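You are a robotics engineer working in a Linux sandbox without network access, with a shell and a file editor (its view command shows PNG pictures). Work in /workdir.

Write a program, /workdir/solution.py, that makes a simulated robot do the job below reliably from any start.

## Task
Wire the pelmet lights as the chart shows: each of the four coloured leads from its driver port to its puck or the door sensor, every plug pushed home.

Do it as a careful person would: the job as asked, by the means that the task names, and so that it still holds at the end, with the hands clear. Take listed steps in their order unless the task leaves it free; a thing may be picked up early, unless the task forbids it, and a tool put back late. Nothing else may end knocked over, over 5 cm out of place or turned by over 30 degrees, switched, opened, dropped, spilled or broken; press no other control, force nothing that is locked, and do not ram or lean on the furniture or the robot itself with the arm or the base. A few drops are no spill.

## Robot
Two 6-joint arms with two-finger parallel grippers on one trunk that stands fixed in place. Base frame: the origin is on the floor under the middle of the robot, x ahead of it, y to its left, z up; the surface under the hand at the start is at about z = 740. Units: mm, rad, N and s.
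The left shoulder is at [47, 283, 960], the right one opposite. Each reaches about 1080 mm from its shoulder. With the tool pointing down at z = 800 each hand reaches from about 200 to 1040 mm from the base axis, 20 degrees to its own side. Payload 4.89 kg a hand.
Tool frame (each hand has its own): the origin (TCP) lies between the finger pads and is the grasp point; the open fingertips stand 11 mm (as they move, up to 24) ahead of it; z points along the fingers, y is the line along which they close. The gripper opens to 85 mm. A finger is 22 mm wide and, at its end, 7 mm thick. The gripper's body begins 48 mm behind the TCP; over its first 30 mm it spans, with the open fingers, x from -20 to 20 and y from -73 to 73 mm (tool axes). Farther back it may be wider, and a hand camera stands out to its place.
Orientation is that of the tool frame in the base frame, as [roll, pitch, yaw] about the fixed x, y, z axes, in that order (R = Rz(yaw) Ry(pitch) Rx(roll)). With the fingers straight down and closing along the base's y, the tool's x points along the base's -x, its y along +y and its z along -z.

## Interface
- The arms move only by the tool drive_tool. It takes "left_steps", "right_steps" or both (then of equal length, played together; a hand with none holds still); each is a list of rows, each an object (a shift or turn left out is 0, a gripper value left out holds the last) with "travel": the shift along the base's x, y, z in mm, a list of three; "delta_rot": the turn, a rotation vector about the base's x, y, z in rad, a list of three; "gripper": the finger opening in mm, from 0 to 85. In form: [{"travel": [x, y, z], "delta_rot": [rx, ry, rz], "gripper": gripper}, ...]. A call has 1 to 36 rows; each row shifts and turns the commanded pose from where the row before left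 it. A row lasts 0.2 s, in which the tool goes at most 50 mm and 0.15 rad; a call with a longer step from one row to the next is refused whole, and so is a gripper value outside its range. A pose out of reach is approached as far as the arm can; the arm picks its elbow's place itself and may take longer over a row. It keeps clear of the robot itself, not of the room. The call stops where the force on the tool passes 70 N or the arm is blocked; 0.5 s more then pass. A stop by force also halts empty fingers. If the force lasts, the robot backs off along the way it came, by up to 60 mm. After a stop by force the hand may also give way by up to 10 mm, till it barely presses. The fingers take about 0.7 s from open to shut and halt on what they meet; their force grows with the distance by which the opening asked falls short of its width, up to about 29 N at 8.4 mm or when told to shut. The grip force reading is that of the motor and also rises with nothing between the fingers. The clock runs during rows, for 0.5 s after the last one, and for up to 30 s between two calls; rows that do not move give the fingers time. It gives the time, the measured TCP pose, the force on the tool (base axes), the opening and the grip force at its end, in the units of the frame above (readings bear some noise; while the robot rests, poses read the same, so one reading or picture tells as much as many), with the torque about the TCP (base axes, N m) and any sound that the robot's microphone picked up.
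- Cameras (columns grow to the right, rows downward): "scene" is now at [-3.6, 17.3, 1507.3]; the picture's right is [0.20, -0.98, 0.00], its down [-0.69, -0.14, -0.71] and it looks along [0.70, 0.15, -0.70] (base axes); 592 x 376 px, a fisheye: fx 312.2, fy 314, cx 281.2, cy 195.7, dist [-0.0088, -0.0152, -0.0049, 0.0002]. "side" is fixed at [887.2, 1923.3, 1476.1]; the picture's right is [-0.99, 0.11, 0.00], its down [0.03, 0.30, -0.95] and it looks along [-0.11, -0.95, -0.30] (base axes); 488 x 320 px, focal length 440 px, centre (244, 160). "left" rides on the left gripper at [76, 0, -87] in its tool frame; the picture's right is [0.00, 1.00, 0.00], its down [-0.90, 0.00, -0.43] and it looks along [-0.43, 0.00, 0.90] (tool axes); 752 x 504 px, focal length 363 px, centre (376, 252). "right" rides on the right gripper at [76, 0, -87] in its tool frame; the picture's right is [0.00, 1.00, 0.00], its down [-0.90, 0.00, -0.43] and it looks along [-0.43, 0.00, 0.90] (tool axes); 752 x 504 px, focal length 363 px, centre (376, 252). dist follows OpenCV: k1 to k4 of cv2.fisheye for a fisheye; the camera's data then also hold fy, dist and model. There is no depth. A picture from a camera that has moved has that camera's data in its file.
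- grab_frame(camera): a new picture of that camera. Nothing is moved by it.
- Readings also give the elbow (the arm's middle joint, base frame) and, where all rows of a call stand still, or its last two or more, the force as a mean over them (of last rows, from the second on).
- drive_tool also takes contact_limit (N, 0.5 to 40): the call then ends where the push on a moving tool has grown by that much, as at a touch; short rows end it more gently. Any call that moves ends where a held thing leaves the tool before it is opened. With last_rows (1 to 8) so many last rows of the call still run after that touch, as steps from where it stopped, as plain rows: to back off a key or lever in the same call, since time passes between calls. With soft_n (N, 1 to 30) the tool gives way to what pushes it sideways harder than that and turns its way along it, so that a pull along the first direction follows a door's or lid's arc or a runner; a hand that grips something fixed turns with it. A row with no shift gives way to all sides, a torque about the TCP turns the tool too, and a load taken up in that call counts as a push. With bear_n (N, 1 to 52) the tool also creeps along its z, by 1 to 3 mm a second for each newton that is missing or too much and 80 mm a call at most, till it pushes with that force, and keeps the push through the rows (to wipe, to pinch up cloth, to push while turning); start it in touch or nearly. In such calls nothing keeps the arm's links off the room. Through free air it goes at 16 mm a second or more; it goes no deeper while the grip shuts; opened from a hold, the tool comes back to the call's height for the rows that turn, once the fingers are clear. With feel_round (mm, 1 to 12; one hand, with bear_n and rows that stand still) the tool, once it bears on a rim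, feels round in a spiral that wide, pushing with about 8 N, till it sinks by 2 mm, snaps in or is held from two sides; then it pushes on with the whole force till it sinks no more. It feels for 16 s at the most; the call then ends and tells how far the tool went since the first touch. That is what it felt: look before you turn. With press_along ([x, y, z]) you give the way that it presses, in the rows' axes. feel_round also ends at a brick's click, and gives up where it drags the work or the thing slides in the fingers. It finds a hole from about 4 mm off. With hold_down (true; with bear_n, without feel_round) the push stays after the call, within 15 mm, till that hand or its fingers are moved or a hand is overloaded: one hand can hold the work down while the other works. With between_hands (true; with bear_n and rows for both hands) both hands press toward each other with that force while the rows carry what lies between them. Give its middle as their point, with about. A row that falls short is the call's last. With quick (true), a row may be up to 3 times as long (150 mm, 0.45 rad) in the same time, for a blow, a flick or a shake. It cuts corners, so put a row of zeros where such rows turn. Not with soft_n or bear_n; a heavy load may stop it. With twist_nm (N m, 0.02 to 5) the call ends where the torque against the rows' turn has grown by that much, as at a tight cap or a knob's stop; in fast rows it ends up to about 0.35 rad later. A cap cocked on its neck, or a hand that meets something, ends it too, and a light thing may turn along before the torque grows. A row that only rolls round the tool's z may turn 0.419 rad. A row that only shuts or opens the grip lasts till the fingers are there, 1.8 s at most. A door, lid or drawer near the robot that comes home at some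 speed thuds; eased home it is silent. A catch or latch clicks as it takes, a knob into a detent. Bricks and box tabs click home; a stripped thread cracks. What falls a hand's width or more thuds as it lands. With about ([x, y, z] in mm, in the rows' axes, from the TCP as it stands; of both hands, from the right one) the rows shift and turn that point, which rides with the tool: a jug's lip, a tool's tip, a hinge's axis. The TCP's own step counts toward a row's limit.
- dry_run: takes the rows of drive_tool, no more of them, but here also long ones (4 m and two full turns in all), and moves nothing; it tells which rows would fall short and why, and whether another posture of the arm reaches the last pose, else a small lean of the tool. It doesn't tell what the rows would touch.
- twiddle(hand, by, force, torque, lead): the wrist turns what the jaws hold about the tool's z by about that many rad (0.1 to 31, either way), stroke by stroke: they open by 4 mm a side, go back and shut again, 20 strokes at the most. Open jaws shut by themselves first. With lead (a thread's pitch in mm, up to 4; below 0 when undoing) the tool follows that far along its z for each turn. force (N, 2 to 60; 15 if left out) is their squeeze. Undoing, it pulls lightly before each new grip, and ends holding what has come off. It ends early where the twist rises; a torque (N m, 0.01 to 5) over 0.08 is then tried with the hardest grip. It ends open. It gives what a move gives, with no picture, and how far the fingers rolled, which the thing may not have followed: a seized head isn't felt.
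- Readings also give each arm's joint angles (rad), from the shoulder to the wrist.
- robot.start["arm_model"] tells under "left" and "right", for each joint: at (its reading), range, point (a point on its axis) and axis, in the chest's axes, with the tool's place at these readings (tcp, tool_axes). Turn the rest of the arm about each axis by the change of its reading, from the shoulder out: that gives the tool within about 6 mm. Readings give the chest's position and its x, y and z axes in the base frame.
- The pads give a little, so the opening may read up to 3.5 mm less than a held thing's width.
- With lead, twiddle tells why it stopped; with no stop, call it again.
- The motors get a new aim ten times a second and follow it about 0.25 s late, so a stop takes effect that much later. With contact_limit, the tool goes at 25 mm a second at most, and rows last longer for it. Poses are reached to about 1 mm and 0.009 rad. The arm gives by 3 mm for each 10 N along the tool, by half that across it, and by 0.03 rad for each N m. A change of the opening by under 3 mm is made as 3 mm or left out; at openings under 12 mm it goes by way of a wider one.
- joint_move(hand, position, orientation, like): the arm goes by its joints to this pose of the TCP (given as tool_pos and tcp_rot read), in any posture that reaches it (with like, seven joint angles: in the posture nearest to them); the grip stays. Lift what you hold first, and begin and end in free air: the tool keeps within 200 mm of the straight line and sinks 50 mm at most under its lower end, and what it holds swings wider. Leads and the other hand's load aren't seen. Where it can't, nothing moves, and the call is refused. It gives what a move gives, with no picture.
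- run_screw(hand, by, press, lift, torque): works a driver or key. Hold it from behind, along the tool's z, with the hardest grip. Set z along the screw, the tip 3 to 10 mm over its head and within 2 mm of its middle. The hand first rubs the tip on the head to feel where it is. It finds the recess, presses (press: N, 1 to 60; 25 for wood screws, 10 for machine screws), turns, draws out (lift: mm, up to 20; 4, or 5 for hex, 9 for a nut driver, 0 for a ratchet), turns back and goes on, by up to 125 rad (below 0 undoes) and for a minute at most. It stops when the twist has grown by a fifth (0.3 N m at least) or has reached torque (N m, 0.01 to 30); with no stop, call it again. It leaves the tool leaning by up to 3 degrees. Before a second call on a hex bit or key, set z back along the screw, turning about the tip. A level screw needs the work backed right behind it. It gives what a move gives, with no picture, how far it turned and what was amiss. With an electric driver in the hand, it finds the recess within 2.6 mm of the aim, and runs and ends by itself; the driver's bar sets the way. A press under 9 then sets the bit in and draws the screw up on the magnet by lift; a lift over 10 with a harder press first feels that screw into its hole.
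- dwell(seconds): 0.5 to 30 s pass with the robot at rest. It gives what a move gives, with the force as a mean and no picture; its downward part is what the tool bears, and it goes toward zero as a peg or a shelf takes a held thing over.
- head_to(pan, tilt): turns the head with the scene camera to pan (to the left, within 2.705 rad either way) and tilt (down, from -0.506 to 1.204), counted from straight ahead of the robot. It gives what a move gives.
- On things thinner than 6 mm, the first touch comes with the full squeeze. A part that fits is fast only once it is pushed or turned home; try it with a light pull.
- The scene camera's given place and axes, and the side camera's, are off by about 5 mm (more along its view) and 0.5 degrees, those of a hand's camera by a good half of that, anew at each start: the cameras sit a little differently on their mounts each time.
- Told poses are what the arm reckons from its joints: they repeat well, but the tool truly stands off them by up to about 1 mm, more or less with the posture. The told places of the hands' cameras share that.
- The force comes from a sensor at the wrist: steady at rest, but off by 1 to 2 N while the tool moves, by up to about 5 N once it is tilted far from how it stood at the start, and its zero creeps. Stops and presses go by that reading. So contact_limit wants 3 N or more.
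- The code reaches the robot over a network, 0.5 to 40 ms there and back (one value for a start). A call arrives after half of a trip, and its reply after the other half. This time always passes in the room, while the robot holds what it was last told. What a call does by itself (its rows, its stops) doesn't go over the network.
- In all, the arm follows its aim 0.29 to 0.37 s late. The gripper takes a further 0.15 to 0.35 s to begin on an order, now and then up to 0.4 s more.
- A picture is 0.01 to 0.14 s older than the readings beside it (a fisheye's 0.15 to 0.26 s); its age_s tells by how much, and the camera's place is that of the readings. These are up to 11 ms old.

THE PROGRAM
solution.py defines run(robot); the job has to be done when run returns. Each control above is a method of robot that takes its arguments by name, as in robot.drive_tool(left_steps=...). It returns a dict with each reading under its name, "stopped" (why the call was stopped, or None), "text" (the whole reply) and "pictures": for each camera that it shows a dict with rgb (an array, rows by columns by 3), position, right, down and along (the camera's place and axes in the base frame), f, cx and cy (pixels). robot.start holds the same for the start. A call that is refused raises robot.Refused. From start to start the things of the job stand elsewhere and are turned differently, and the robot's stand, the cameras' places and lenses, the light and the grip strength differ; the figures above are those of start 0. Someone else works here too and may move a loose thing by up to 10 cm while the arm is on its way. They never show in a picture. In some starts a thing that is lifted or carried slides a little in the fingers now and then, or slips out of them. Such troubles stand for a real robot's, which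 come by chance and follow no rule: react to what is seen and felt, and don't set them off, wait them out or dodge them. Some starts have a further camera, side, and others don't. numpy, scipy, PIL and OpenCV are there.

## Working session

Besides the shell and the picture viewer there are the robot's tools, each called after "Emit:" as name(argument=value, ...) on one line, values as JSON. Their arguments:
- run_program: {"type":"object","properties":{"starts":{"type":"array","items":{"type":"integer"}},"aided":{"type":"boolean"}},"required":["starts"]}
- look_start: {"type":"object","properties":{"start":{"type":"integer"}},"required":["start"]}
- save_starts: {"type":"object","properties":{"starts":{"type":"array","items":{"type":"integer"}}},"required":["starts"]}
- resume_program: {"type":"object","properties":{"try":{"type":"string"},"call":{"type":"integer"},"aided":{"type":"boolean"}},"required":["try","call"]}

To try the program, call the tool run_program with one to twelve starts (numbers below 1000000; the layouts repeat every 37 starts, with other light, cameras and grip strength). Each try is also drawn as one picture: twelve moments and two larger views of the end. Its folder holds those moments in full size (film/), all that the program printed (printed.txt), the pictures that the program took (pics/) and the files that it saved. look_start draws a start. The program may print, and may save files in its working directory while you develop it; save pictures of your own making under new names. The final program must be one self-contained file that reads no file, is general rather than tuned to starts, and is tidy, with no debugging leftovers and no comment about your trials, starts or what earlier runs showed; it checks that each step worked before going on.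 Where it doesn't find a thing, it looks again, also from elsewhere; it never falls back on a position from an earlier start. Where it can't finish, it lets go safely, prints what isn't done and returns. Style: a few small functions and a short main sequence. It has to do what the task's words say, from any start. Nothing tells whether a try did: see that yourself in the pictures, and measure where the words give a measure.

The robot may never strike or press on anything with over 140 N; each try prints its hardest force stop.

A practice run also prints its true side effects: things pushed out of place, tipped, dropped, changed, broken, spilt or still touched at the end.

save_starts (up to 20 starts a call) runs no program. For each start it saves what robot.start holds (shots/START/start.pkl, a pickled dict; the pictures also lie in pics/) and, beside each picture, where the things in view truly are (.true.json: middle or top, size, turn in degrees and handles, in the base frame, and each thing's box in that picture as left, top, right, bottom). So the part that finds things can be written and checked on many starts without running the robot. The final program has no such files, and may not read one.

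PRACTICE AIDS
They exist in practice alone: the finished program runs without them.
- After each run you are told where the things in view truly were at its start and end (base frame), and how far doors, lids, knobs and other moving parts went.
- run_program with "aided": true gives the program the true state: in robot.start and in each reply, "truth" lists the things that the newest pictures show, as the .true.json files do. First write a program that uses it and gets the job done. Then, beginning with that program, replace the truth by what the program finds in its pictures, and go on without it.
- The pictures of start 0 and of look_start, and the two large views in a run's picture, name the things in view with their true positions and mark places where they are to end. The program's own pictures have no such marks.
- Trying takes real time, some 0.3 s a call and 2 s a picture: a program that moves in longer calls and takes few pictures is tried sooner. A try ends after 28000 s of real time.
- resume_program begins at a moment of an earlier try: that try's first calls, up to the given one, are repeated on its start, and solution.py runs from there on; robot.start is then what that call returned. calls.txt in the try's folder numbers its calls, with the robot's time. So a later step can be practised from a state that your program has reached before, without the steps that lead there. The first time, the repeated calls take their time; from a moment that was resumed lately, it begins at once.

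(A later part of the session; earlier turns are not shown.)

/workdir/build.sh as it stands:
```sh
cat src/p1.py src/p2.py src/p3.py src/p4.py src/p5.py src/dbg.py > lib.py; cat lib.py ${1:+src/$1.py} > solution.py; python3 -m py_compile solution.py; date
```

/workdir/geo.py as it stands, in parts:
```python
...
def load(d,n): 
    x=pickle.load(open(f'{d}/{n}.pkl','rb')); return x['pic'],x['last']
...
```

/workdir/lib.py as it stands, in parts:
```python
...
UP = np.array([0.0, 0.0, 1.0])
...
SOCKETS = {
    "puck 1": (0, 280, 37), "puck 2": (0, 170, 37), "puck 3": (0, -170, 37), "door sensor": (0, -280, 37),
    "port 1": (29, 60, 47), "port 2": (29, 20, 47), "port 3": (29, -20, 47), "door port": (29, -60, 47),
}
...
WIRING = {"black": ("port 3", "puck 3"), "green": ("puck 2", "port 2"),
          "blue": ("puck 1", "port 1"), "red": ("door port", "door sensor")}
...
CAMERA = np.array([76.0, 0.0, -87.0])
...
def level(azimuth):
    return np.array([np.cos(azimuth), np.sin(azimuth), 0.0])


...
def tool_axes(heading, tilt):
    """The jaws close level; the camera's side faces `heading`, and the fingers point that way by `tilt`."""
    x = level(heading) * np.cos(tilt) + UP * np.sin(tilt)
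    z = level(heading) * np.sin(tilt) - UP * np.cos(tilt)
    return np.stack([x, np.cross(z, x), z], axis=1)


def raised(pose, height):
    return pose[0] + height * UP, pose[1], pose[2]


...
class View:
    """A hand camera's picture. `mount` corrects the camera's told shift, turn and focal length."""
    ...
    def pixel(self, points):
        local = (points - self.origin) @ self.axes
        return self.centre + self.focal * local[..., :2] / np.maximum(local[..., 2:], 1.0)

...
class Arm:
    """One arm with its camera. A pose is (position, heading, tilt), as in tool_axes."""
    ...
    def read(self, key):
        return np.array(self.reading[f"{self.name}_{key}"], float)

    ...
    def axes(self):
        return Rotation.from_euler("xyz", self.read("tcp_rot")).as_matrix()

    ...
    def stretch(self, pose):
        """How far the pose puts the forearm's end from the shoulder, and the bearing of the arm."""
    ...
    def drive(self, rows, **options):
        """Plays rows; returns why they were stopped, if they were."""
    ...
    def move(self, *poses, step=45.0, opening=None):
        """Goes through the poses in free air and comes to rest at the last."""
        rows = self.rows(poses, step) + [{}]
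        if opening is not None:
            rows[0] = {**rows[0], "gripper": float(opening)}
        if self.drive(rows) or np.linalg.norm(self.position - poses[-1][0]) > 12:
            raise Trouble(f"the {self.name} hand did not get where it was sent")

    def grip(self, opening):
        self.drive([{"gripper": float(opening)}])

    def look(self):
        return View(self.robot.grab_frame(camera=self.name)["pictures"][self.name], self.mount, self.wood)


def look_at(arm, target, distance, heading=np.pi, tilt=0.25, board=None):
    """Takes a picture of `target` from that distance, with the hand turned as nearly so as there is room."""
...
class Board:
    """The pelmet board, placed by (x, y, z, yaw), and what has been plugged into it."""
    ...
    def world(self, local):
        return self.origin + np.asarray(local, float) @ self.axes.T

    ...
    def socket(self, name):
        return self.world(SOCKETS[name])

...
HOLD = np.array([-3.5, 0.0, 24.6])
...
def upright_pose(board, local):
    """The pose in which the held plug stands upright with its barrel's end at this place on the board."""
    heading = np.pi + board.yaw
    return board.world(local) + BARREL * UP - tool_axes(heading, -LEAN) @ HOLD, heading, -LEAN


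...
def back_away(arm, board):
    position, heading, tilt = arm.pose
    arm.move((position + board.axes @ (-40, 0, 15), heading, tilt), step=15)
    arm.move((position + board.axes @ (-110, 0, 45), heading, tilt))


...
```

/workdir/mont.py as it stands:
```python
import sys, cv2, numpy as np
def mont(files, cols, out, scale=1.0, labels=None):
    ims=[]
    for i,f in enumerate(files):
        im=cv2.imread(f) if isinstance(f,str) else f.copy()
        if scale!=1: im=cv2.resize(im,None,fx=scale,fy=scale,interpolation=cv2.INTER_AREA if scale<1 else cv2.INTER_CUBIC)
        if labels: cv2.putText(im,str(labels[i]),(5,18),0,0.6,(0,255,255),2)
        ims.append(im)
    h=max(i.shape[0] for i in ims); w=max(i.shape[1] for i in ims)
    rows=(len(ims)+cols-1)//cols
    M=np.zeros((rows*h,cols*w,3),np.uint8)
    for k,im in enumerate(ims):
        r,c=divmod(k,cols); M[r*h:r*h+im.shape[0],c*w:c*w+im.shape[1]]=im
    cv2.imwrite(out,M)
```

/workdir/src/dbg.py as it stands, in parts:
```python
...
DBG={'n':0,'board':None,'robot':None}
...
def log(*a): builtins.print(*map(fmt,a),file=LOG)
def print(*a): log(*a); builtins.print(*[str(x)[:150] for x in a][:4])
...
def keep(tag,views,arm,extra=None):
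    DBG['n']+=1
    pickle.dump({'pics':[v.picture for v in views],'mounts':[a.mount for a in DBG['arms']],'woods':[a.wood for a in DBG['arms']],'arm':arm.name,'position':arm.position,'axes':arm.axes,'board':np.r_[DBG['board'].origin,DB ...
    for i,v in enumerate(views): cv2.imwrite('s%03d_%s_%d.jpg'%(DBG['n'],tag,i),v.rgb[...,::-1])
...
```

View /workdir/viz/a.png

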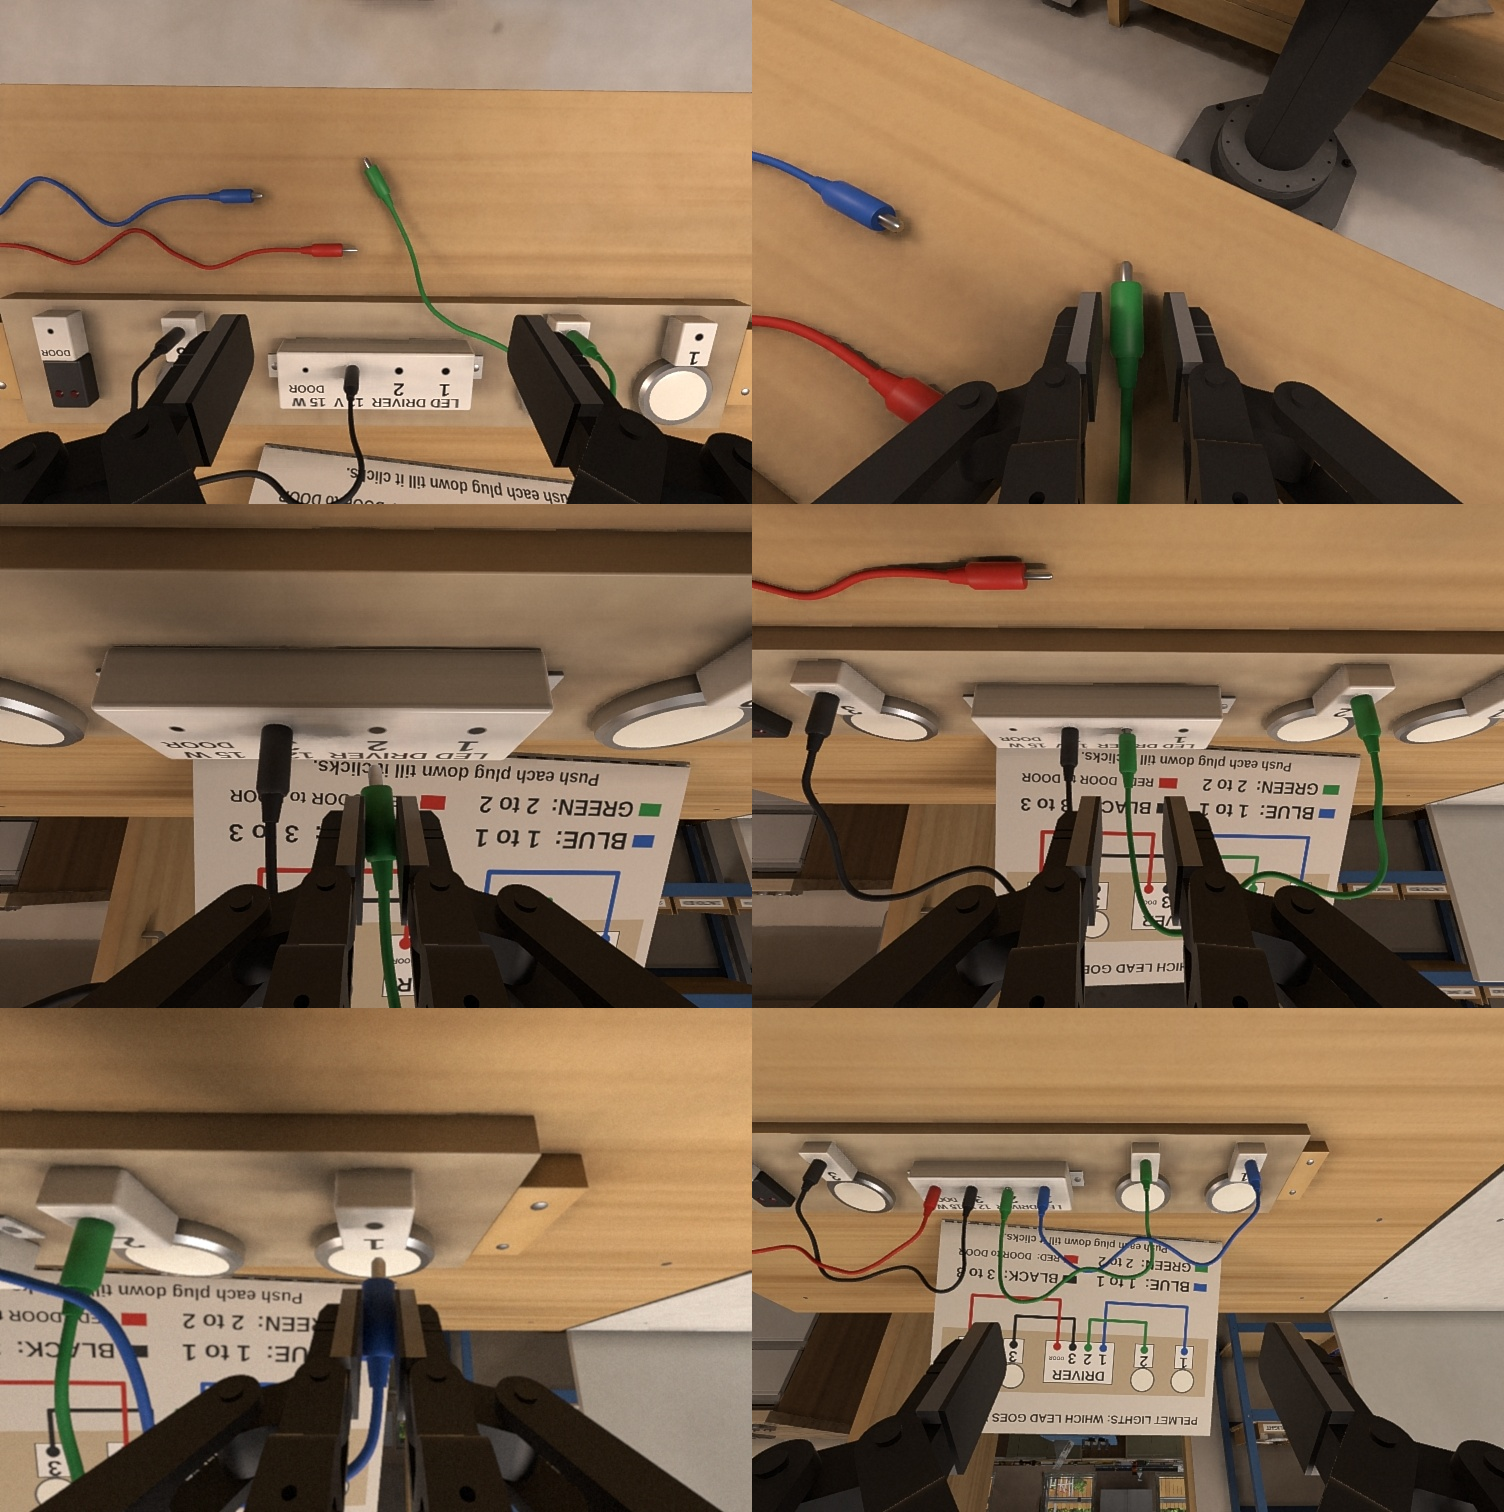

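```bash
cd /workdir; cat src/exp3.py; grep -n "" runs/016_start72/calls.txt | sed -n '255,292p' | cut -c1-200
```

```text
def resume(robot,run):
    import glob
    d=pickle.load(open(sorted(glob.glob('/workdir/runs/%s/k*.pkl'%run))[0],'rb'))
    s0=pickle.load(open('/workdir/shots/0/start.pkl','rb'))
    for k in('arm_model','chest position'): robot.start.setdefault(k,s0[k])
    arms=[Arm(robot,'left'),Arm(robot,'right')]; DBG['arms']=arms
    for a,m,w in zip(arms,d['mounts'],d['woods']): a.mount,a.wood=m,w
    DBG['board']=Board(d['board'])
    return arms,DBG['board']
def run(robot):
    arms,board=resume(robot,'014_start62'); arm=arms[0]; S=board.socket('port 2')
    snap(arm,'a',['right','left'])
    arm.drive([{'travel':[0,0,10.0]}]); log(arm.position,arm.read('ft_force'))
    arm.grip(20); log(arm.position,arm.read('ft_force')); snap(arm,'b',['right','left'])
    h,t=np.pi+board.yaw,-LEAN; A=tool_axes(h,t)
    pose=(S+(4+27+2.5)*UP-A@np.array([11,0,23.5])+np.array([-1.,0,0]),h,t)
    arm.move(raised(pose,2),step=8); arm.move(pose); snap(arm,'c',['right','left'])
    arm.grip(0); log(arm.read('opening'),arm.read('ft_force')); snap(arm,'d',['right','left'])
    f0=arm.read('ft_force')
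    for k in range(16):
        arm.drive([{'travel':[0,0,-2.0]}]); log(arm.position-pose[0],arm.read('ft_force')-f0,arm.read('opening'),arm.heard)
        if 'snap' in arm.heard or arm.read('ft_force')[2]-f0[2]>45: break
    snap(arm,'e',['right','left'])
    arm.grip(20); arm.move((arm.position-40*arm.axes[:,2],h,t)); snap(arm,'f',['right','left'])
255:255 416.7 s drive_tool
256:256 417.9 s drive_tool
257:257 417.9 s grab_frame
258:258 422.3 s drive_tool
259:259 425.2 s drive_tool
260:260 425.2 s grab_frame
261:261 426.9 s drive_tool
262:262 426.9 s grab_frame
263:263 429.9 s drive_tool
264:264 432.6 s drive_tool
265:265 432.6 s grab_frame
266:266 434.3 s drive_tool
267:267 434.3 s grab_frame
268:268 436.6 s drive_tool
269:269 439.6 s drive_tool
270:270 439.6 s grab_frame
271:271 441.8 s drive_tool
272:272 441.9 s grab_frame
273:273 444.3 s drive_tool
274:274 444.3 s grab_frame
275:275 447.9 s drive_tool
276:276 449.9 s drive_tool
277:277 451.4 s drive_tool
278:278 451.4 s grab_frame
279:279 452.8 s drive_tool
280:280 458.7 s drive_tool
281:281 458.7 s grab_frame
282:282 463.1 s drive_tool
283:283 464.8 s drive_tool
284:284 464.8 s grab_frame
285:285 466.9 s drive_tool
286:286 471.3 s drive_tool
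287:287 473.1 s drive_tool
288:288 474.3 s drive_tool
289:289 476.1 s drive_tool
290:290 481.6 s drive_tool
291:291 485.3 s drive_tool
292:292 485.3 s grab_frame
```

```bash
cd /workdir; cat >> src/dbg.py <<'E'
def resume(robot,run,k=0):
    import glob
    d=pickle.load(open(sorted(glob.glob('/workdir/runs/%s/k*.pkl'%run))[k],'rb'))
    s0=pickle.load(open('/workdir/shots/0/start.pkl','rb'))
    for key in('arm_model','chest position'): robot.start.setdefault(key,s0[key])
    arms=[Arm(robot,'left'),Arm(robot,'right')]; DBG['arms']=arms
    for a,m,w in zip(arms,d['mounts'],d['woods']): a.mount,a.wood=m,w
    DBG['board']=Board(d['board']); DBG['board'].filled=d['filled']
    return arms,DBG['board']
E
cat > src/exp4.py <<'E'
def run(robot):
    arms,board=resume(robot,'016_start72',19); arm,R=arms; S=board.socket('port 2')
    def side(tag):
        v=R.look(); keep(tag,[v],R)
    look_at(R,S+20*UP,200,np.pi-1.4,-0.85); side('a')
    seat=upright_pose(board,SOCKETS['port 2'])
    arm.move((seat[0]+board.axes@(-40,0,15),*seat[1:]),opening=22); arm.move(raised(seat,4.5),step=10)
    f0=arm.read('ft_force')
    arm.grip(0); log('grip',arm.read('opening'),arm.position-seat[0],arm.read('ft_force')-f0,arm.read('torque')*1000); side('b')
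    def step(d,r=(0,0,0)):
        arm.heard=''; arm.drive([{'travel':list(map(float,d)),'delta_rot':list(map(float,r))},{},{}]); log(d,r,arm.position-seat[0],arm.read('ft_force')-f0,arm.read('torque')*1000,arm.heard)
    for k in range(4): step((0,0,-3))
    side('c')
    for d in ((2,0,0),(-4,0,0),(2,0,0),(0,2,0),(0,-4,0),(0,2,0)): step(d)
    side('d')
    for k in range(3): step((0,0,6))
    side('e')
    for k in range(3): step((0,0,3))
    side('f')
    for k in range(9): step((0,0,-3))
    side('g')
E
sh build.sh exp4; python3 -c "
import glob;print(sorted(glob.glob('runs/016_start72/k*.pkl'))[19])"
```

```text
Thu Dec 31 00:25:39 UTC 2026
runs/016_start72/k027_survey.pkl
```

Emit:
resume_program(try="runs/016_start72", call=257)

```text
start 72: the program crashed; ended at 421 s after 1 calls; force stops 0; side effects: none; picture: runs/017_start72/film.png
truly, at the start (base frame, mm): blue lighting lead middle [668.0, -348.0, 743.0]; blue lead plug middle [660.0, -182.0, 746.0], turned 1.0 degrees; blue lead plug middle [669.0, -515.0, 746.0], turned -178.0 degrees; green lighting lead middle [715.0, 193.0, 744.0]; green lead plug middle [743.0, 29.0, 746.0], turned 12.0 degrees; green lead plug middle [678.0, 355.0, 746.0], turned -169.0 degrees; black lighting lead middle [720.0, 140.0, 743.0]; black lead plug middle [681.0, -22.0, 746.0], turned 168.0 degrees; black lead plug middle [746.0, 305.0, 746.0], turned -12.0 degrees; red lighting lead middle [710.0, -272.0, 743.0]; red lead plug middle [708.0, -103.0, 746.0], turned -1.0 degrees; red lead plug middle [705.0, -440.0, 746.0], turned 180.0 degrees
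truly, at the end (base frame, mm): blue lighting lead middle [668.0, -348.0, 743.0]; blue lead plug middle [660.0, -182.0, 746.0], turned 1.0 degrees; blue lead plug middle [669.0, -515.0, 746.0], turned -178.0 degrees; green lighting lead middle [803.0, 39.0, 877.0]; green lead plug middle [805.0, -40.0, 804.0], turned 145.0 degrees; green lead plug middle [774.0, 110.0, 790.0], turned 1.0 degrees; black lighting lead middle [804.0, -147.0, 873.0]; black lead plug middle [774.0, -230.0, 790.0], turned 178.0 degrees; black lead plug middle [803.0, -80.0, 800.0], turned 33.0 degrees; red lighting lead middle [711.0, -271.0, 743.0]; red lead plug middle [707.0, -103.0, 746.0], turned 1.0 degrees; red lead plug middle [705.0, -440.0, 746.0], turned 180.0 degrees; lighting chart middle [1042.0, 20.0, 873.0], turned -98.0 degrees
MOVE FAILED right from [ 500.7 -520.  1070.     3.1    0. ]
Traceback (most recent call last):
  File "solution.py", line 850, in run
    look_at(R,S+20*UP,200,np.pi-1.4,-0.85); side('a')
    ~~~~~~~^^^^^^^^^^^^^^^^^^^^^^^^^^^^^^^
  File "solution.py", line 210, in look_at
    arm.move(pose, opening=85)
    ~~~~~~~~^^^^^^^^^^^^^^^^^^
  File "solution.py", line 833, in _dmove
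    try: return _move(self,*poses,**k)
                ~~~~~^^^^^^^^^^^^^^^^^
  File "solution.py", line 194, in move
    raise Trouble(f"the {self.name} hand did not get where it was sent")
<run_path>.Trouble: the right hand did not get where it was sent
```

```bash
cd /workdir; cat runs/017_start72/log.txt; sed -i 's/look_at(R,S+20\*UP,200,np.pi-1.4,-0.85)/look_at(R,S+20*UP,230,np.pi+1.4,-0.85)/; s/,19)/,25)/' src/exp4.py; python3 -c "
import glob;print(sorted(glob.glob('runs/016_start72/k*.pkl'))[25])"; sh build.sh exp4
```

```text
MOVE FAILED right from [ 500.7 -520.  1070.     3.1    0. ] via [[780.2  19.8 896.9   1.9  -0.8]] [True] at [ 690.8 -156.6  956.1    2.4   -0.5] [0.4 0.5 0.  1.6 2.4 2.  1.1] [ -4.8 -17.1   9.2] None []
runs/016_start72/k036_seat.pkl
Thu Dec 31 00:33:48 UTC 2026
```

Emit:
resume_program(try="runs/016_start72", call=257)

```text
start 72: the program ran to its end; ended at 457 s after 37 calls; force stops 0; side effects: loom green flex a is still touched; picture: runs/018_start72/film.png
truly, at the start (base frame, mm): blue lighting lead middle [668.0, -348.0, 743.0]; blue lead plug middle [660.0, -182.0, 746.0], turned 1.0 degrees; blue lead plug middle [669.0, -515.0, 746.0], turned -178.0 degrees; green lighting lead middle [715.0, 193.0, 744.0]; green lead plug middle [743.0, 29.0, 746.0], turned 12.0 degrees; green lead plug middle [678.0, 355.0, 746.0], turned -169.0 degrees; black lighting lead middle [720.0, 140.0, 743.0]; black lead plug middle [681.0, -22.0, 746.0], turned 168.0 degrees; black lead plug middle [746.0, 305.0, 746.0], turned -12.0 degrees; red lighting lead middle [710.0, -272.0, 743.0]; red lead plug middle [708.0, -103.0, 746.0], turned -1.0 degrees; red lead plug middle [705.0, -440.0, 746.0], turned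 180.0 degrees
truly, at the end (base frame, mm): blue lighting lead middle [668.0, -348.0, 743.0]; green lighting lead middle [803.0, 39.0, 877.0]; green lead plug middle [805.0, -40.0, 804.0], turned 146.0 degrees; green lead plug middle [774.0, 110.0, 790.0], turned 2.0 degrees; black lighting lead middle [804.0, -147.0, 873.0]; black lead plug middle [774.0, -230.0, 790.0], turned 178.0 degrees; black lead plug middle [803.0, -80.0, 800.0], turned 33.0 degrees; red lighting lead middle [711.0, -271.0, 743.0]; red lead plug middle [707.0, -103.0, 746.0], turned 1.0 degrees; lighting chart middle [1042.0, 20.0, 873.0], turned -98.0 degrees
```

```bash
cd /workdir; cat runs/018_start72/log.txt; python3 -c "
from mont import *
import glob
fs=sorted(glob.glob('runs/018_start72/s*.jpg'))
mont([cv2.imread(f)[120:300,290:470] for f in fs],4,'viz/a.png',2,[f[-7] for f in fs])"
```

```text
grip 12.0 [-0.6 -0.5  4.8] [0.  0.2 0. ] [ -30. -120.  -10.]
(0, 0, -3) (0, 0, 0) [-0.8 -0.5  4.7] [-0.8  0.8  4.7] [ -20. -180.   10.] 
(0, 0, -3) (0, 0, 0) [-0.9 -0.5  4.6] [-1.1  1.2  8.3] [ -20. -230.  -10.] 
(0, 0, -3) (0, 0, 0) [-0.8 -0.6  4.4] [-3.5  2.  13.8] [ -10. -270.    0.] 
(0, 0, -3) (0, 0, 0) [-0.8 -0.6  4. ] [-2.   2.4 18.1] [ -10. -410.    0.] 
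(2, 0, 0) (0, 0, 0) [ 0.2 -1.1  3.8] [-6.3  1.1 18.2] [ -50. -380.  -20.] 
(-4, 0, 0) (0, 0, 0) [-0.1 -1.   3.6] [ 3.3 -1.1 17.1] [ -90. -580.  -30.] 
(2, 0, 0) (0, 0, 0) [-0.  -1.   3.7] [-1.4  0.4 17.9] [-120. -460.  -70.] 
(0, 2, 0) (0, 0, 0) [-0.  -0.7  3.6] [-1.  -3.9 17.2] [-220. -490. -120.] 
(0, -4, 0) (0, 0, 0) [-0.  -1.5  3.6] [-2.   4.1 17.8] [  60. -460.   70.] 
(0, 2, 0) (0, 0, 0) [-0.  -1.3  3.5] [-1.7  0.6 17.7] [ -70. -450.  -10.] 
(0, 0, 6) (0, 0, 0) [ 0.1 -1.3  3.8] [-0.1 -1.   8.4] [-130. -350.  -40.] 
(0, 0, 6) (0, 0, 0) [ 0.3 -1.2  4. ] [ 0.9 -2.2 -0.4] [-190. -150. -110.] 
(0, 0, 6) (0, 0, 0) [ 0.2 -0.1 11.2] [ 0.1  0.  -0.6] [ -60. -110.  -20.] 
(0, 0, 3) (0, 0, 0) [-0.2 -0.3 14.6] [ 0.2  0.3 -0.6] [-100. -120.  -60.] 
(0, 0, 3) (0, 0, 0) [-0.  -0.1 17.2] [ 0.2  0.2 -0.7] [ -70. -120.  -40.] 
(0, 0, 3) (0, 0, 0) [-0.  -0.2 20.2] [ 0.3 -0.1 -0.5] [ -50. -110.  -30.] 
(0, 0, -3) (0, 0, 0) [-0.1 -0.  17.1] [ 0.1 -0.2 -0.3] [-30. -80. -10.] 
(0, 0, -3) (0, 0, 0) [-0.  -0.4 14.1] [ 0.1  0.  -0.3] [ -50. -100.  -20.] 
(0, 0, -3) (0, 0, 0) [ 0.1 -0.3 10.9] [0.8 0.2 0. ] [-80.   0. -20.] 
(0, 0, -3) (0, 0, 0) [-0.1 -0.4  8.3] [ 0.3 -1.4  2.3] [-130. -110.  -30.] 
(0, 0, -3) (0, 0, 0) [-0.3 -0.7  7.4] [-0.1 -0.5  5.6] [ -80. -160.  -10.] 
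(0, 0, -3) (0, 0, 0) [-0.4 -0.7  6.7] [-0.7 -0.2  8.5] [ -50. -230.    0.] 
(0, 0, -3) (0, 0, 0) [-0.5 -0.5  5.3] [-0.8  0.  11.4] [ -50. -340.    0.] 
(0, 0, -3) (0, 0, 0) [-0.6 -0.8  4.6] [-1.5  1.  16.2] [ -70. -360.  -20.] 
(0, 0, -3) (0, 0, 0) [-0.7 -0.9  4.2] [-1.7  1.6 19.2] [ -30. -460.  -10.] 
```

View /workdir/viz/a.png

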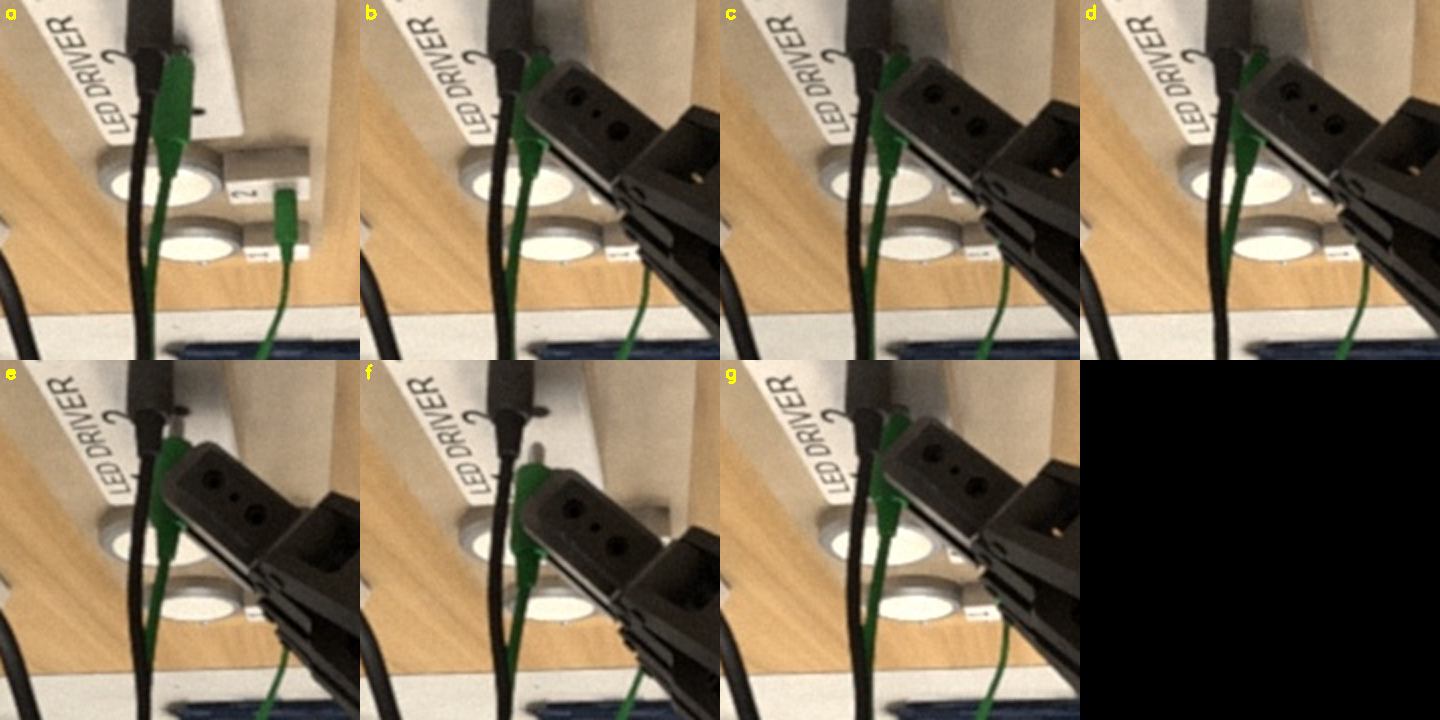

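```bash
cd /workdir; cat > src/exp4.py <<'E'
def run(robot):
    arms,board=resume(robot,'016_start72',25); arm,R=arms; S=board.socket('port 2')
    def side(tag):
        v=R.look(); keep(tag,[v],R)
    look_at(R,S+20*UP,230,np.pi+1.25,-0.85); side('a')
    seat=upright_pose(board,SOCKETS['port 2'])
    def step(d,r=0.0):
        arm.heard=''; arm.drive([{'travel':list(map(float,d)),'delta_rot':(r*board.axes[:,1]).tolist()}],about=(S-arm.position).tolist()); log(d,r,arm.position-seat[0],arm.read('ft_force')-f0,arm.read('torque')*1000,arm.heard)
        return 'snap' in arm.heard
    arm.move((seat[0]+board.axes@(-40,0,15),*seat[1:]),opening=22)
    for mode in (MODE,):
        arm.move(raised(seat,4.5) if mode=='barrel' else upright_pose(board,np.add(SOCKETS['port 2'],(9,0,26))),step=10)
        f0=arm.read('ft_force')
        arm.grip(0); log('grip',arm.read('opening')); side('b')
        for k in range(4 if mode=='barrel' else 5): step((0,0,-3))
        side('c')
        for r in [.035]*4+[-.035]*8+[.035]*4:
            if step((0,0,0),r): break
        side('d')
        for k in range(3): step((0,0,3))
        arm.grip(22); back_away(arm,board); side('e')
MODE='collar'
E
sh build.sh exp4
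```

```text
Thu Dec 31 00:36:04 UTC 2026
```

Emit:
resume_program(try="runs/016_start72", call=257)

```text
start 72: the program ran to its end; ended at 444 s after 30 calls; force stops 0; side effects: none; picture: runs/019_start72/film.png
truly, at the start (base frame, mm): blue lighting lead middle [668.0, -348.0, 743.0]; blue lead plug middle [660.0, -182.0, 746.0], turned 1.0 degrees; blue lead plug middle [669.0, -515.0, 746.0], turned -178.0 degrees; green lighting lead middle [715.0, 193.0, 744.0]; green lead plug middle [743.0, 29.0, 746.0], turned 12.0 degrees; green lead plug middle [678.0, 355.0, 746.0], turned -169.0 degrees; black lighting lead middle [720.0, 140.0, 743.0]; black lead plug middle [681.0, -22.0, 746.0], turned 168.0 degrees; black lead plug middle [746.0, 305.0, 746.0], turned -12.0 degrees; red lighting lead middle [710.0, -272.0, 743.0]; red lead plug middle [708.0, -103.0, 746.0], turned -1.0 degrees; red lead plug middle [705.0, -440.0, 746.0], turned 180.0 degrees
truly, at the end (base frame, mm): blue lighting lead middle [668.0, -348.0, 743.0]; green lighting lead middle [803.0, 38.0, 875.0]; green lead plug middle [804.0, -40.0, 800.0], turned 145.0 degrees; green lead plug middle [774.0, 110.0, 790.0], turned 2.0 degrees; black lighting lead middle [804.0, -147.0, 873.0]; black lead plug middle [774.0, -230.0, 790.0], turned 178.0 degrees; black lead plug middle [803.0, -80.0, 800.0], turned 33.0 degrees; red lighting lead middle [711.0, -271.0, 743.0]; red lead plug middle [707.0, -103.0, 746.0], turned 1.0 degrees; lighting chart middle [1042.0, 20.0, 873.0], turned -98.0 degrees
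```

```bash
cd /workdir; cat runs/019_start72/log.txt; sed -i "s/MODE='collar'/MODE='barrel'/" src/exp4.py; sh build.sh exp4
```

```text
grip 6.7
(0, 0, -3) 0.00 [ 8.9 -0.7 26.3] [-0.8  0.6  5.2] [ -80. -140.  -50.] 
(0, 0, -3) 0.00 [ 8.8 -0.8 26.3] [-1.1  0.8  9.9] [ -30. -160.  -10.] 
(0, 0, -3) 0.00 [ 9.1 -1.  26.2] [-3.   1.4 14.3] [ -20. -180.  -30.] 
(0, 0, -3) 0.00 [ 9.1 -1.1 26. ] [-1.9  2.  18.4] [ -10. -320.  -40.] 
(0, 0, -3) 0.00 [ 9.2 -0.8 25.7] [-1.9  0.6 22.9] [ -80. -370.  -50.] 
(0, 0, 0) 0.04 [11.3 -1.1 25.9] [-2.2  1.7 22.7] [ -40. -340.  -30.] 
(0, 0, 0) 0.04 [12.6 -0.8 26. ] [-2.2  0.  22.4] [ -50. -360.  -10.] 
(0, 0, 0) 0.04 [14.9 -0.7 26.6] [-3.5  1.4 22.7] [ -50. -250.  -50.] 
(0, 0, 0) 0.04 [15.5 -0.9 26.7] [-4.2  1.2 22.4] [ -30. -300.    0.] 
(0, 0, 0) -0.04 [15.1 -0.9 26.2] [-2.7  0.8 21.9] [ -20. -260.  -40.] 
(0, 0, 0) -0.04 [13.4 -0.9 25.9] [-1.  -0.4 22.8] [ -90. -330.  -40.] 
(0, 0, 0) -0.04 [11.6 -1.1 25.6] [-0.5  2.  22.1] [  20. -330.  -40.] 
(0, 0, 0) -0.04 [10.  -0.6 25.2] [-0.6  0.7 21.9] [ -60. -360.  -50.] 
(0, 0, 0) -0.04 [ 7.7 -1.4 22.4] [-0.5  1.3 17.9] [   0. -300.    0.] snap
(0, 0, 3) 0.00 [ 8.1 -1.3 21.7] [-0.3 -0.4 12.5] [ -60. -220.  -10.] 
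(0, 0, 3) 0.00 [ 8.2 -1.2 21.8] [ 0.3 -1.3  7.9] [ -80. -150.  -10.] 
(0, 0, 3) 0.00 [ 8.2 -1.2 21.9] [ 0.2 -1.7  3. ] [-130. -130.  -30.] 
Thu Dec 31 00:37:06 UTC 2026
```

Emit:
resume_program(try="runs/016_start72", call=257)

```text
start 72: the program ran to its end; ended at 444 s after 30 calls; force stops 0; side effects: none; picture: runs/020_start72/film.png
truly, at the start (base frame, mm): blue lighting lead middle [668.0, -348.0, 743.0]; blue lead plug middle [660.0, -182.0, 746.0], turned 1.0 degrees; blue lead plug middle [669.0, -515.0, 746.0], turned -178.0 degrees; green lighting lead middle [715.0, 193.0, 744.0]; green lead plug middle [743.0, 29.0, 746.0], turned 12.0 degrees; green lead plug middle [678.0, 355.0, 746.0], turned -169.0 degrees; black lighting lead middle [720.0, 140.0, 743.0]; black lead plug middle [681.0, -22.0, 746.0], turned 168.0 degrees; black lead plug middle [746.0, 305.0, 746.0], turned -12.0 degrees; red lighting lead middle [710.0, -272.0, 743.0]; red lead plug middle [708.0, -103.0, 746.0], turned -1.0 degrees; red lead plug middle [705.0, -440.0, 746.0], turned 180.0 degrees
truly, at the end (base frame, mm): blue lighting lead middle [668.0, -348.0, 743.0]; green lighting lead middle [800.0, 38.0, 876.0]; green lead plug middle [803.0, -40.0, 801.0], turned 145.0 degrees; green lead plug middle [774.0, 110.0, 790.0], turned 2.0 degrees; black lighting lead middle [804.0, -147.0, 873.0]; black lead plug middle [774.0, -230.0, 790.0], turned 178.0 degrees; black lead plug middle [803.0, -80.0, 800.0], turned 33.0 degrees; red lighting lead middle [711.0, -271.0, 743.0]; red lead plug middle [707.0, -103.0, 746.0], turned 1.0 degrees; lighting chart middle [1042.0, 20.0, 873.0], turned -98.0 degrees
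```

```bash
cd /workdir; cat runs/020_start72/log.txt; python3 -c "
from mont import *
import glob
fs=sorted(glob.glob('runs/019_start72/s*.jpg'))+sorted(glob.glob('runs/020_start72/s*.jpg'))
mont([cv2.imread(f)[120:300,300:450] for f in fs],5,'viz/a.png',2,[f[-7] for f in fs])"
```

```text
grip 12.5
(0, 0, -3) 0.00 [ 0.1 -0.1  4.7] [-1.1  0.   5.6] [ -50. -100.  -40.] 
(0, 0, -3) 0.00 [-0.1 -0.1  4.6] [-1.6  0.6 10.7] [ -40. -180.  -20.] 
(0, 0, -3) 0.00 [-0.4 -0.2  4.4] [-1.9  1.2 15.4] [ -50. -340.  -30.] 
(0, 0, -3) 0.00 [-0.2 -0.6  4.1] [-2.3  1.2 20.1] [ -10. -400.  -10.] 
(0, 0, 0) 0.04 [ 1.  -0.5  4.5] [-1.8  1.7 18.2] [ -10. -550.  -20.] 
(0, 0, 0) 0.04 [ 2.7 -0.7  5.1] [-3.7  1.3 17.9] [ -10. -490.  -10.] 
(0, 0, 0) 0.04 [ 3.3 -0.5  5.8] [-1.9 -0.7 17.9] [-100. -530.  -10.] 
(0, 0, 0) 0.04 [ 4.4 -0.6  6.4] [-3.4 -0.5 18.3] [ -50. -470.  -40.] 
(0, 0, 0) -0.04 [ 3.9 -0.9  5.9] [-1.5  0.6 18.4] [ -30. -430.    0.] 
(0, 0, 0) -0.04 [ 2.4 -0.7  5.2] [-1.7  1.  18.4] [ -50. -350.  -30.] 
(0, 0, 0) -0.04 [ 1.4 -1.   4.5] [-2.6  2.2 18.2] [   0. -450.  -10.] 
(0, 0, 0) -0.04 [ 0.1 -0.4  3.8] [-2.   0.2 19.1] [ -80. -450.  -60.] 
(0, 0, 0) -0.04 [-1.2 -0.5  2.8] [-1.  -0.2 16.7] [ -50. -420.  -30.] 
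(0, 0, 0) -0.04 [-2.  -0.9 -0.5] [-1.6 -0.6 13.4] [-120. -270.  -60.] snap
(0, 0, 3) 0.00 [-1.9 -0.8 -0.5] [-1.  -2.   9.8] [ -90. -240.  -30.] 
(0, 0, 3) 0.00 [-1.7 -0.9 -0.3] [-0.3 -2.3  5.2] [-120. -170.  -40.] 
(0, 0, 3) 0.00 [-1.5 -0.9 -0.2] [ 0.2 -2.7  0.1] [-140. -110.  -70.] 
```

View /workdir/viz/a.png

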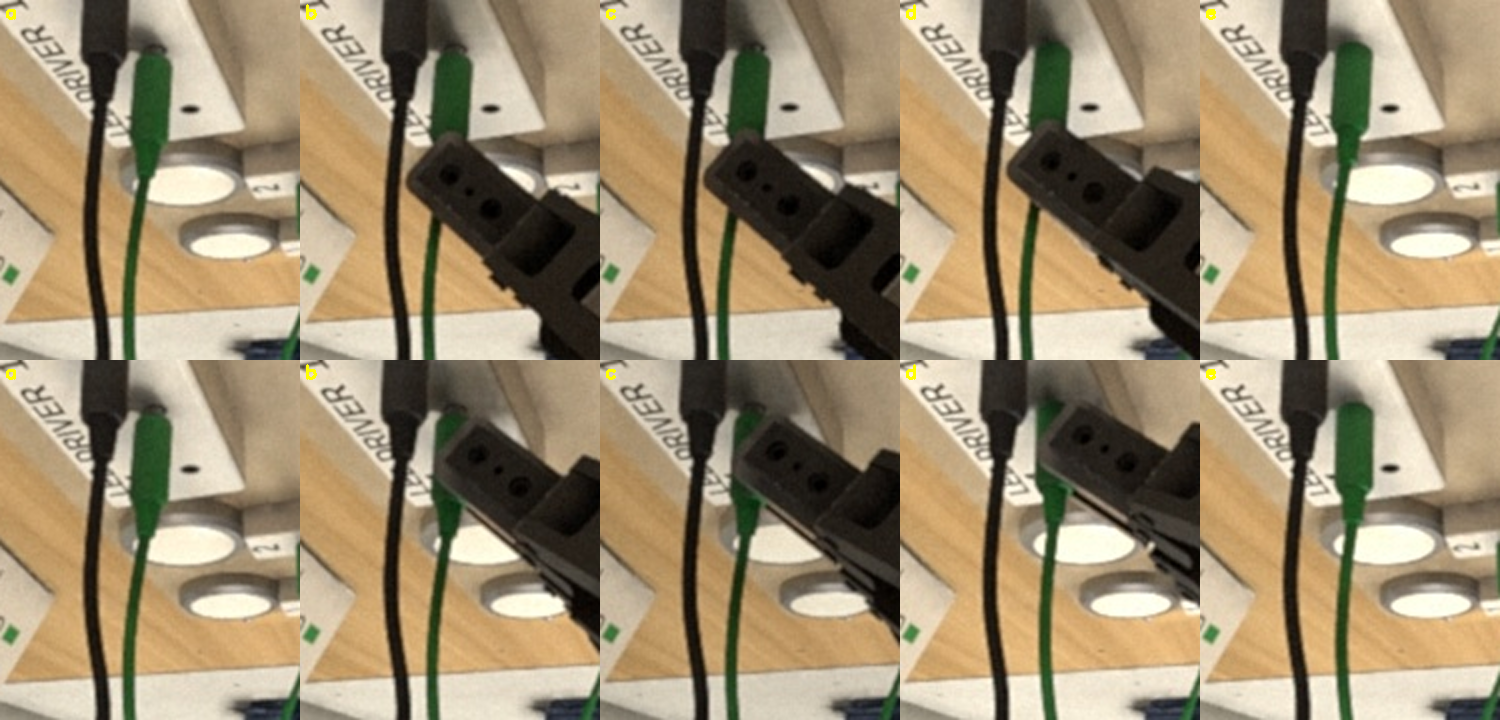

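```bash
cd /workdir; cat > t7.py <<'E'
from lib import *
import glob, json
class R: start=pickle.load(open('shots/0/start.pkl','rb'))
arms=[Arm(R,'left'),Arm(R,'right')]
def gp(m,h,lean): 
    return m+level(h)*(-0)-tool_axes(h,lean)@HOLD,h,lean
for bx in (874,824):
  for by in (-110,-60,40,90):
    b=Board((bx,by,740,0)); print('board',bx,by)
    for c,(l,r) in WIRING.items():
        row=[]
        for first,second,way in((l,r,-1),(r,l,1)):
            for lean in (45,30,22):
                res=[]
                for u in(-90,-130):
                    a=np.array(SOCKETS[first][:2],float); du=u-a[0]; dv=way*np.sqrt(230**2-du**2); h=np.arctan2(dv,du)%(2*np.pi)+way*np.radians(25)
                    m=b.world((u,a[1]+dv,6)); p=gp(m,h,np.radians(lean)); up=(b.socket(second)+13.5*UP-tool_axes(np.pi,np.radians(lean-90))@HOLD,np.pi,np.radians(lean-90))
                    res.append(min(max(x.stretch(p)[0],x.stretch(up)[0]) for x in arms))
                row.append('%d/%d'%tuple(res))
            row.append('|')
        print('  %-6s'%c,' '.join(row))
E
python3 t7.py; python3 - <<'E'
import json,glob
for i in range(37):
    f=glob.glob(f'/workdir/shots/{i}/**/*.true.json',recursive=True)
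    if i==0: print(f, open(f[0]).read()[:600])
E
```

```text
board 874 -110
board 874 -110
black 815/797 750/727 715/688 | 799/788 759/738 740/713 |
  black  815/797 750/727 715/688 | 799/788 759/738 740/713 |
green 864/847 798/777 761/738 | 881/870 822/801 783/762 |
  green  864/847 798/777 761/738 | 881/870 822/801 783/762 |
blue 829/821 798/778 783/756 | 875/855 806/784 767/745 |
  blue   829/821 798/778 783/756 | 875/855 806/784 767/745 |
red 807/788 743/719 708/681 | 781/768 734/712 710/683 |
  red    807/788 743/719 708/681 | 781/768 734/712 710/683 |
board 874 -60
board 874 -60
black 829/810 762/740 726/700 | 811/802 775/755 758/731 |
  black  829/810 762/740 726/700 | 811/802 775/755 758/731 |
green 851/844 819/799 782/760 | 871/851 802/780 763/740 |
  green  851/844 819/799 782/760 | 871/851 802/780 763/740 |
blue 814/805 779/758 762/735 | 855/835 787/765 749/725 |
  blue   814/805 779/758 762/735 | 855/835 787/765 749/725 |
red 818/799 753/730 716/691 | 787/776 744/722 722/694 |
  red    818/799 753/730 716/691 | 787/776 744/722 722/694 |
board 874 40
board 874 40
black 863/843 794/772 756/733 | 844/836 815/795 791/769 |
  black  863/843 794/772 756/733 | 844/836 815/795 791/769 |
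green 817/808 782/762 766/739 | 835/816 768/745 731/706 |
  green  817/808 782/762 766/739 | 835/816 768/745 731/706 |
blue 791/779 749/727 728/700 | 823/804 757/734 721/695 |
  blue   791/779 749/727 728/700 | 823/804 757/734 721/695 |
red 848/828 780/758 742/719 | 809/799 772/751 754/727 |
  red    848/828 780/758 742/719 | 809/799 772/751 754/727 |
board 874 90
board 874 90
black 883/863 814/792 775/753 | 863/856 806/786 769/746 |
  black  883/863 814/792 775/753 | 863/856 806/786 769/746 |
green 803/793 765/745 747/719 | 820/802 755/732 719/693 |
  green  803/793 765/745 747/719 | 820/802 755/732 719/693 |
blue 783/771 738/716 715/687 | 811/792 746/723 711/684 |
  blue   783/771 738/716 715/687 | 811/792 746/723 711/684 |
red 867/847 798/776 760/737 | 823/814 790/770 774/747 |
  red    867/847 798/776 760/737 | 823/814 790/770 774/747 |
board 824 -110
board 824 -110
black 766/748 701/678 665/639 | 750/739 711/690 693/665 |
  black  766/748 701/678 665/639 | 750/739 711/690 693/665 |
green 819/802 752/731 714/692 | 835/825 777/756 738/717 |
  green  819/802 752/731 714/692 | 835/825 777/756 738/717 |
blue 782/774 752/732 738/711 | 829/809 759/738 721/699 |
  blue   782/774 752/732 738/711 | 829/809 759/738 721/699 |
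red 757/739 693/670 658/631 | 731/718 684/663 661/633 |
  red    757/739 693/670 658/631 | 731/718 684/663 661/633 |
board 824 -60
board 824 -60
black 780/761 714/691 677/652 | 763/754 728/708 712/684 |
  black  780/761 714/691 677/652 | 763/754 728/708 712/684 |
green 805/798 775/755 737/715 | 824/804 755/734 717/694 |
  green  805/798 775/755 737/715 | 824/804 755/734 717/694 |
blue 766/757 732/711 716/689 | 808/788 740/718 702/678 |
  blue   766/757 732/711 716/689 | 808/788 740/718 702/678 |
red 769/750 703/680 667/641 | 738/726 695/673 674/646 |
  red    769/750 703/680 667/641 | 738/726 695/673 674/646 |
board 824 40
board 824 40
black 816/796 747/726 709/686 | 797/790 769/750 746/725 |
  black  816/796 747/726 709/686 | 797/790 769/750 746/725 |
green 769/760 736/715 720/693 | 787/767 720/697 682/658 |
  green  769/760 736/715 720/693 | 787/767 720/697 682/658 |
blue 741/730 700/679 680/652 | 774/755 708/686 672/646 |
  blue   741/730 700/679 680/652 | 774/755 708/686 672/646 |
red 801/781 733/711 695/671 | 760/751 725/704 708/680 |
  red    801/781 733/711 695/671 | 760/751 725/704 708/680 |
board 824 90
board 824 90
black 837/817 768/747 729/707 | 818/811 761/740 723/701 |
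  black  837/817 768/747 729/707 | 818/811 761/740 723/701 |
green 755/745 718/697 700/673 | 772/753 706/683 669/644 |
  green  755/745 718/697 700/673 | 772/753 706/683 669/644 |
blue 733/721 688/667 666/638 | 761/743 697/674 661/635 |
  blue   733/721 688/667 666/638 | 761/743 697/674 661/635 |
red 820/800 751/730 713/690 | 775/767 743/723 729/702 |
  red    820/800 751/730 713/690 | 775/767 743/723 729/702 |
['/workdir/shots/0/pics/000_side.true.json', '/workdir/shots/0/pics/000_scene.true.json', '/workdir/shots/0/pics/000_right.true.json', '/workdir/shots/0/pics/000_left.true.json'] {"time_s": 0.0, "things": [{"name": "blue lighting lead", "centre": [680.0, -327.0, 743.0], "corners": [[691.0, -182.0, 746.0], [691.0, -182.0, 746.0], [660.0, -470.0, 746.0], [660.0, -470.0, 746.0]], "top_z": 746.0}, {"name": "blue lead plug", "centre": [693.0, -161.0, 746.0], "size": [12.0, 12.0, 46.0], "yaw": -6.0, "tilt": 90, "foot_top_z": [740.0, 752.0]}, {"name": "blue lead plug", "centre": [658.0, -491.0, 746.0], "size": [12.0, 12.0, 46.0], "yaw": 174.0, "tilt": 90, "foot_top_z": [740.0, 752.0]}, {"name": "green lighting lead", "centre": [757.0, 164.0, 743.0], "corners": [[761.0, 19.0, 
```

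```bash
cd /workdir; python3 - <<'E'
from lib import *
d=pickle.load(open('runs/020_start72/k002_b.pkl','rb'))
v=View(d['pics'][0],d['mounts'][1]); im=v.rgb[...,::-1].copy()
b=Board(d['board']); p=raised(upright_pose(b,SOCKETS['port 2']),4.5); A=tool_axes(*p[1:])
im=cv2.resize(im,None,fx=1.8,fy=1.8,interpolation=cv2.INTER_CUBIC)
for q in [CAMERA]+[CAMERA+np.array([x,y,0]) for x in(-21,21) for y in (-21,21)]:
    px=v.pixel(p[0]+A@q)*1.8; cv2.circle(im,tuple(px.round().astype(int)),3,(0,255,255),-1)
cv2.imwrite('viz/a.png',im)
E
```

```text
(no output)
```

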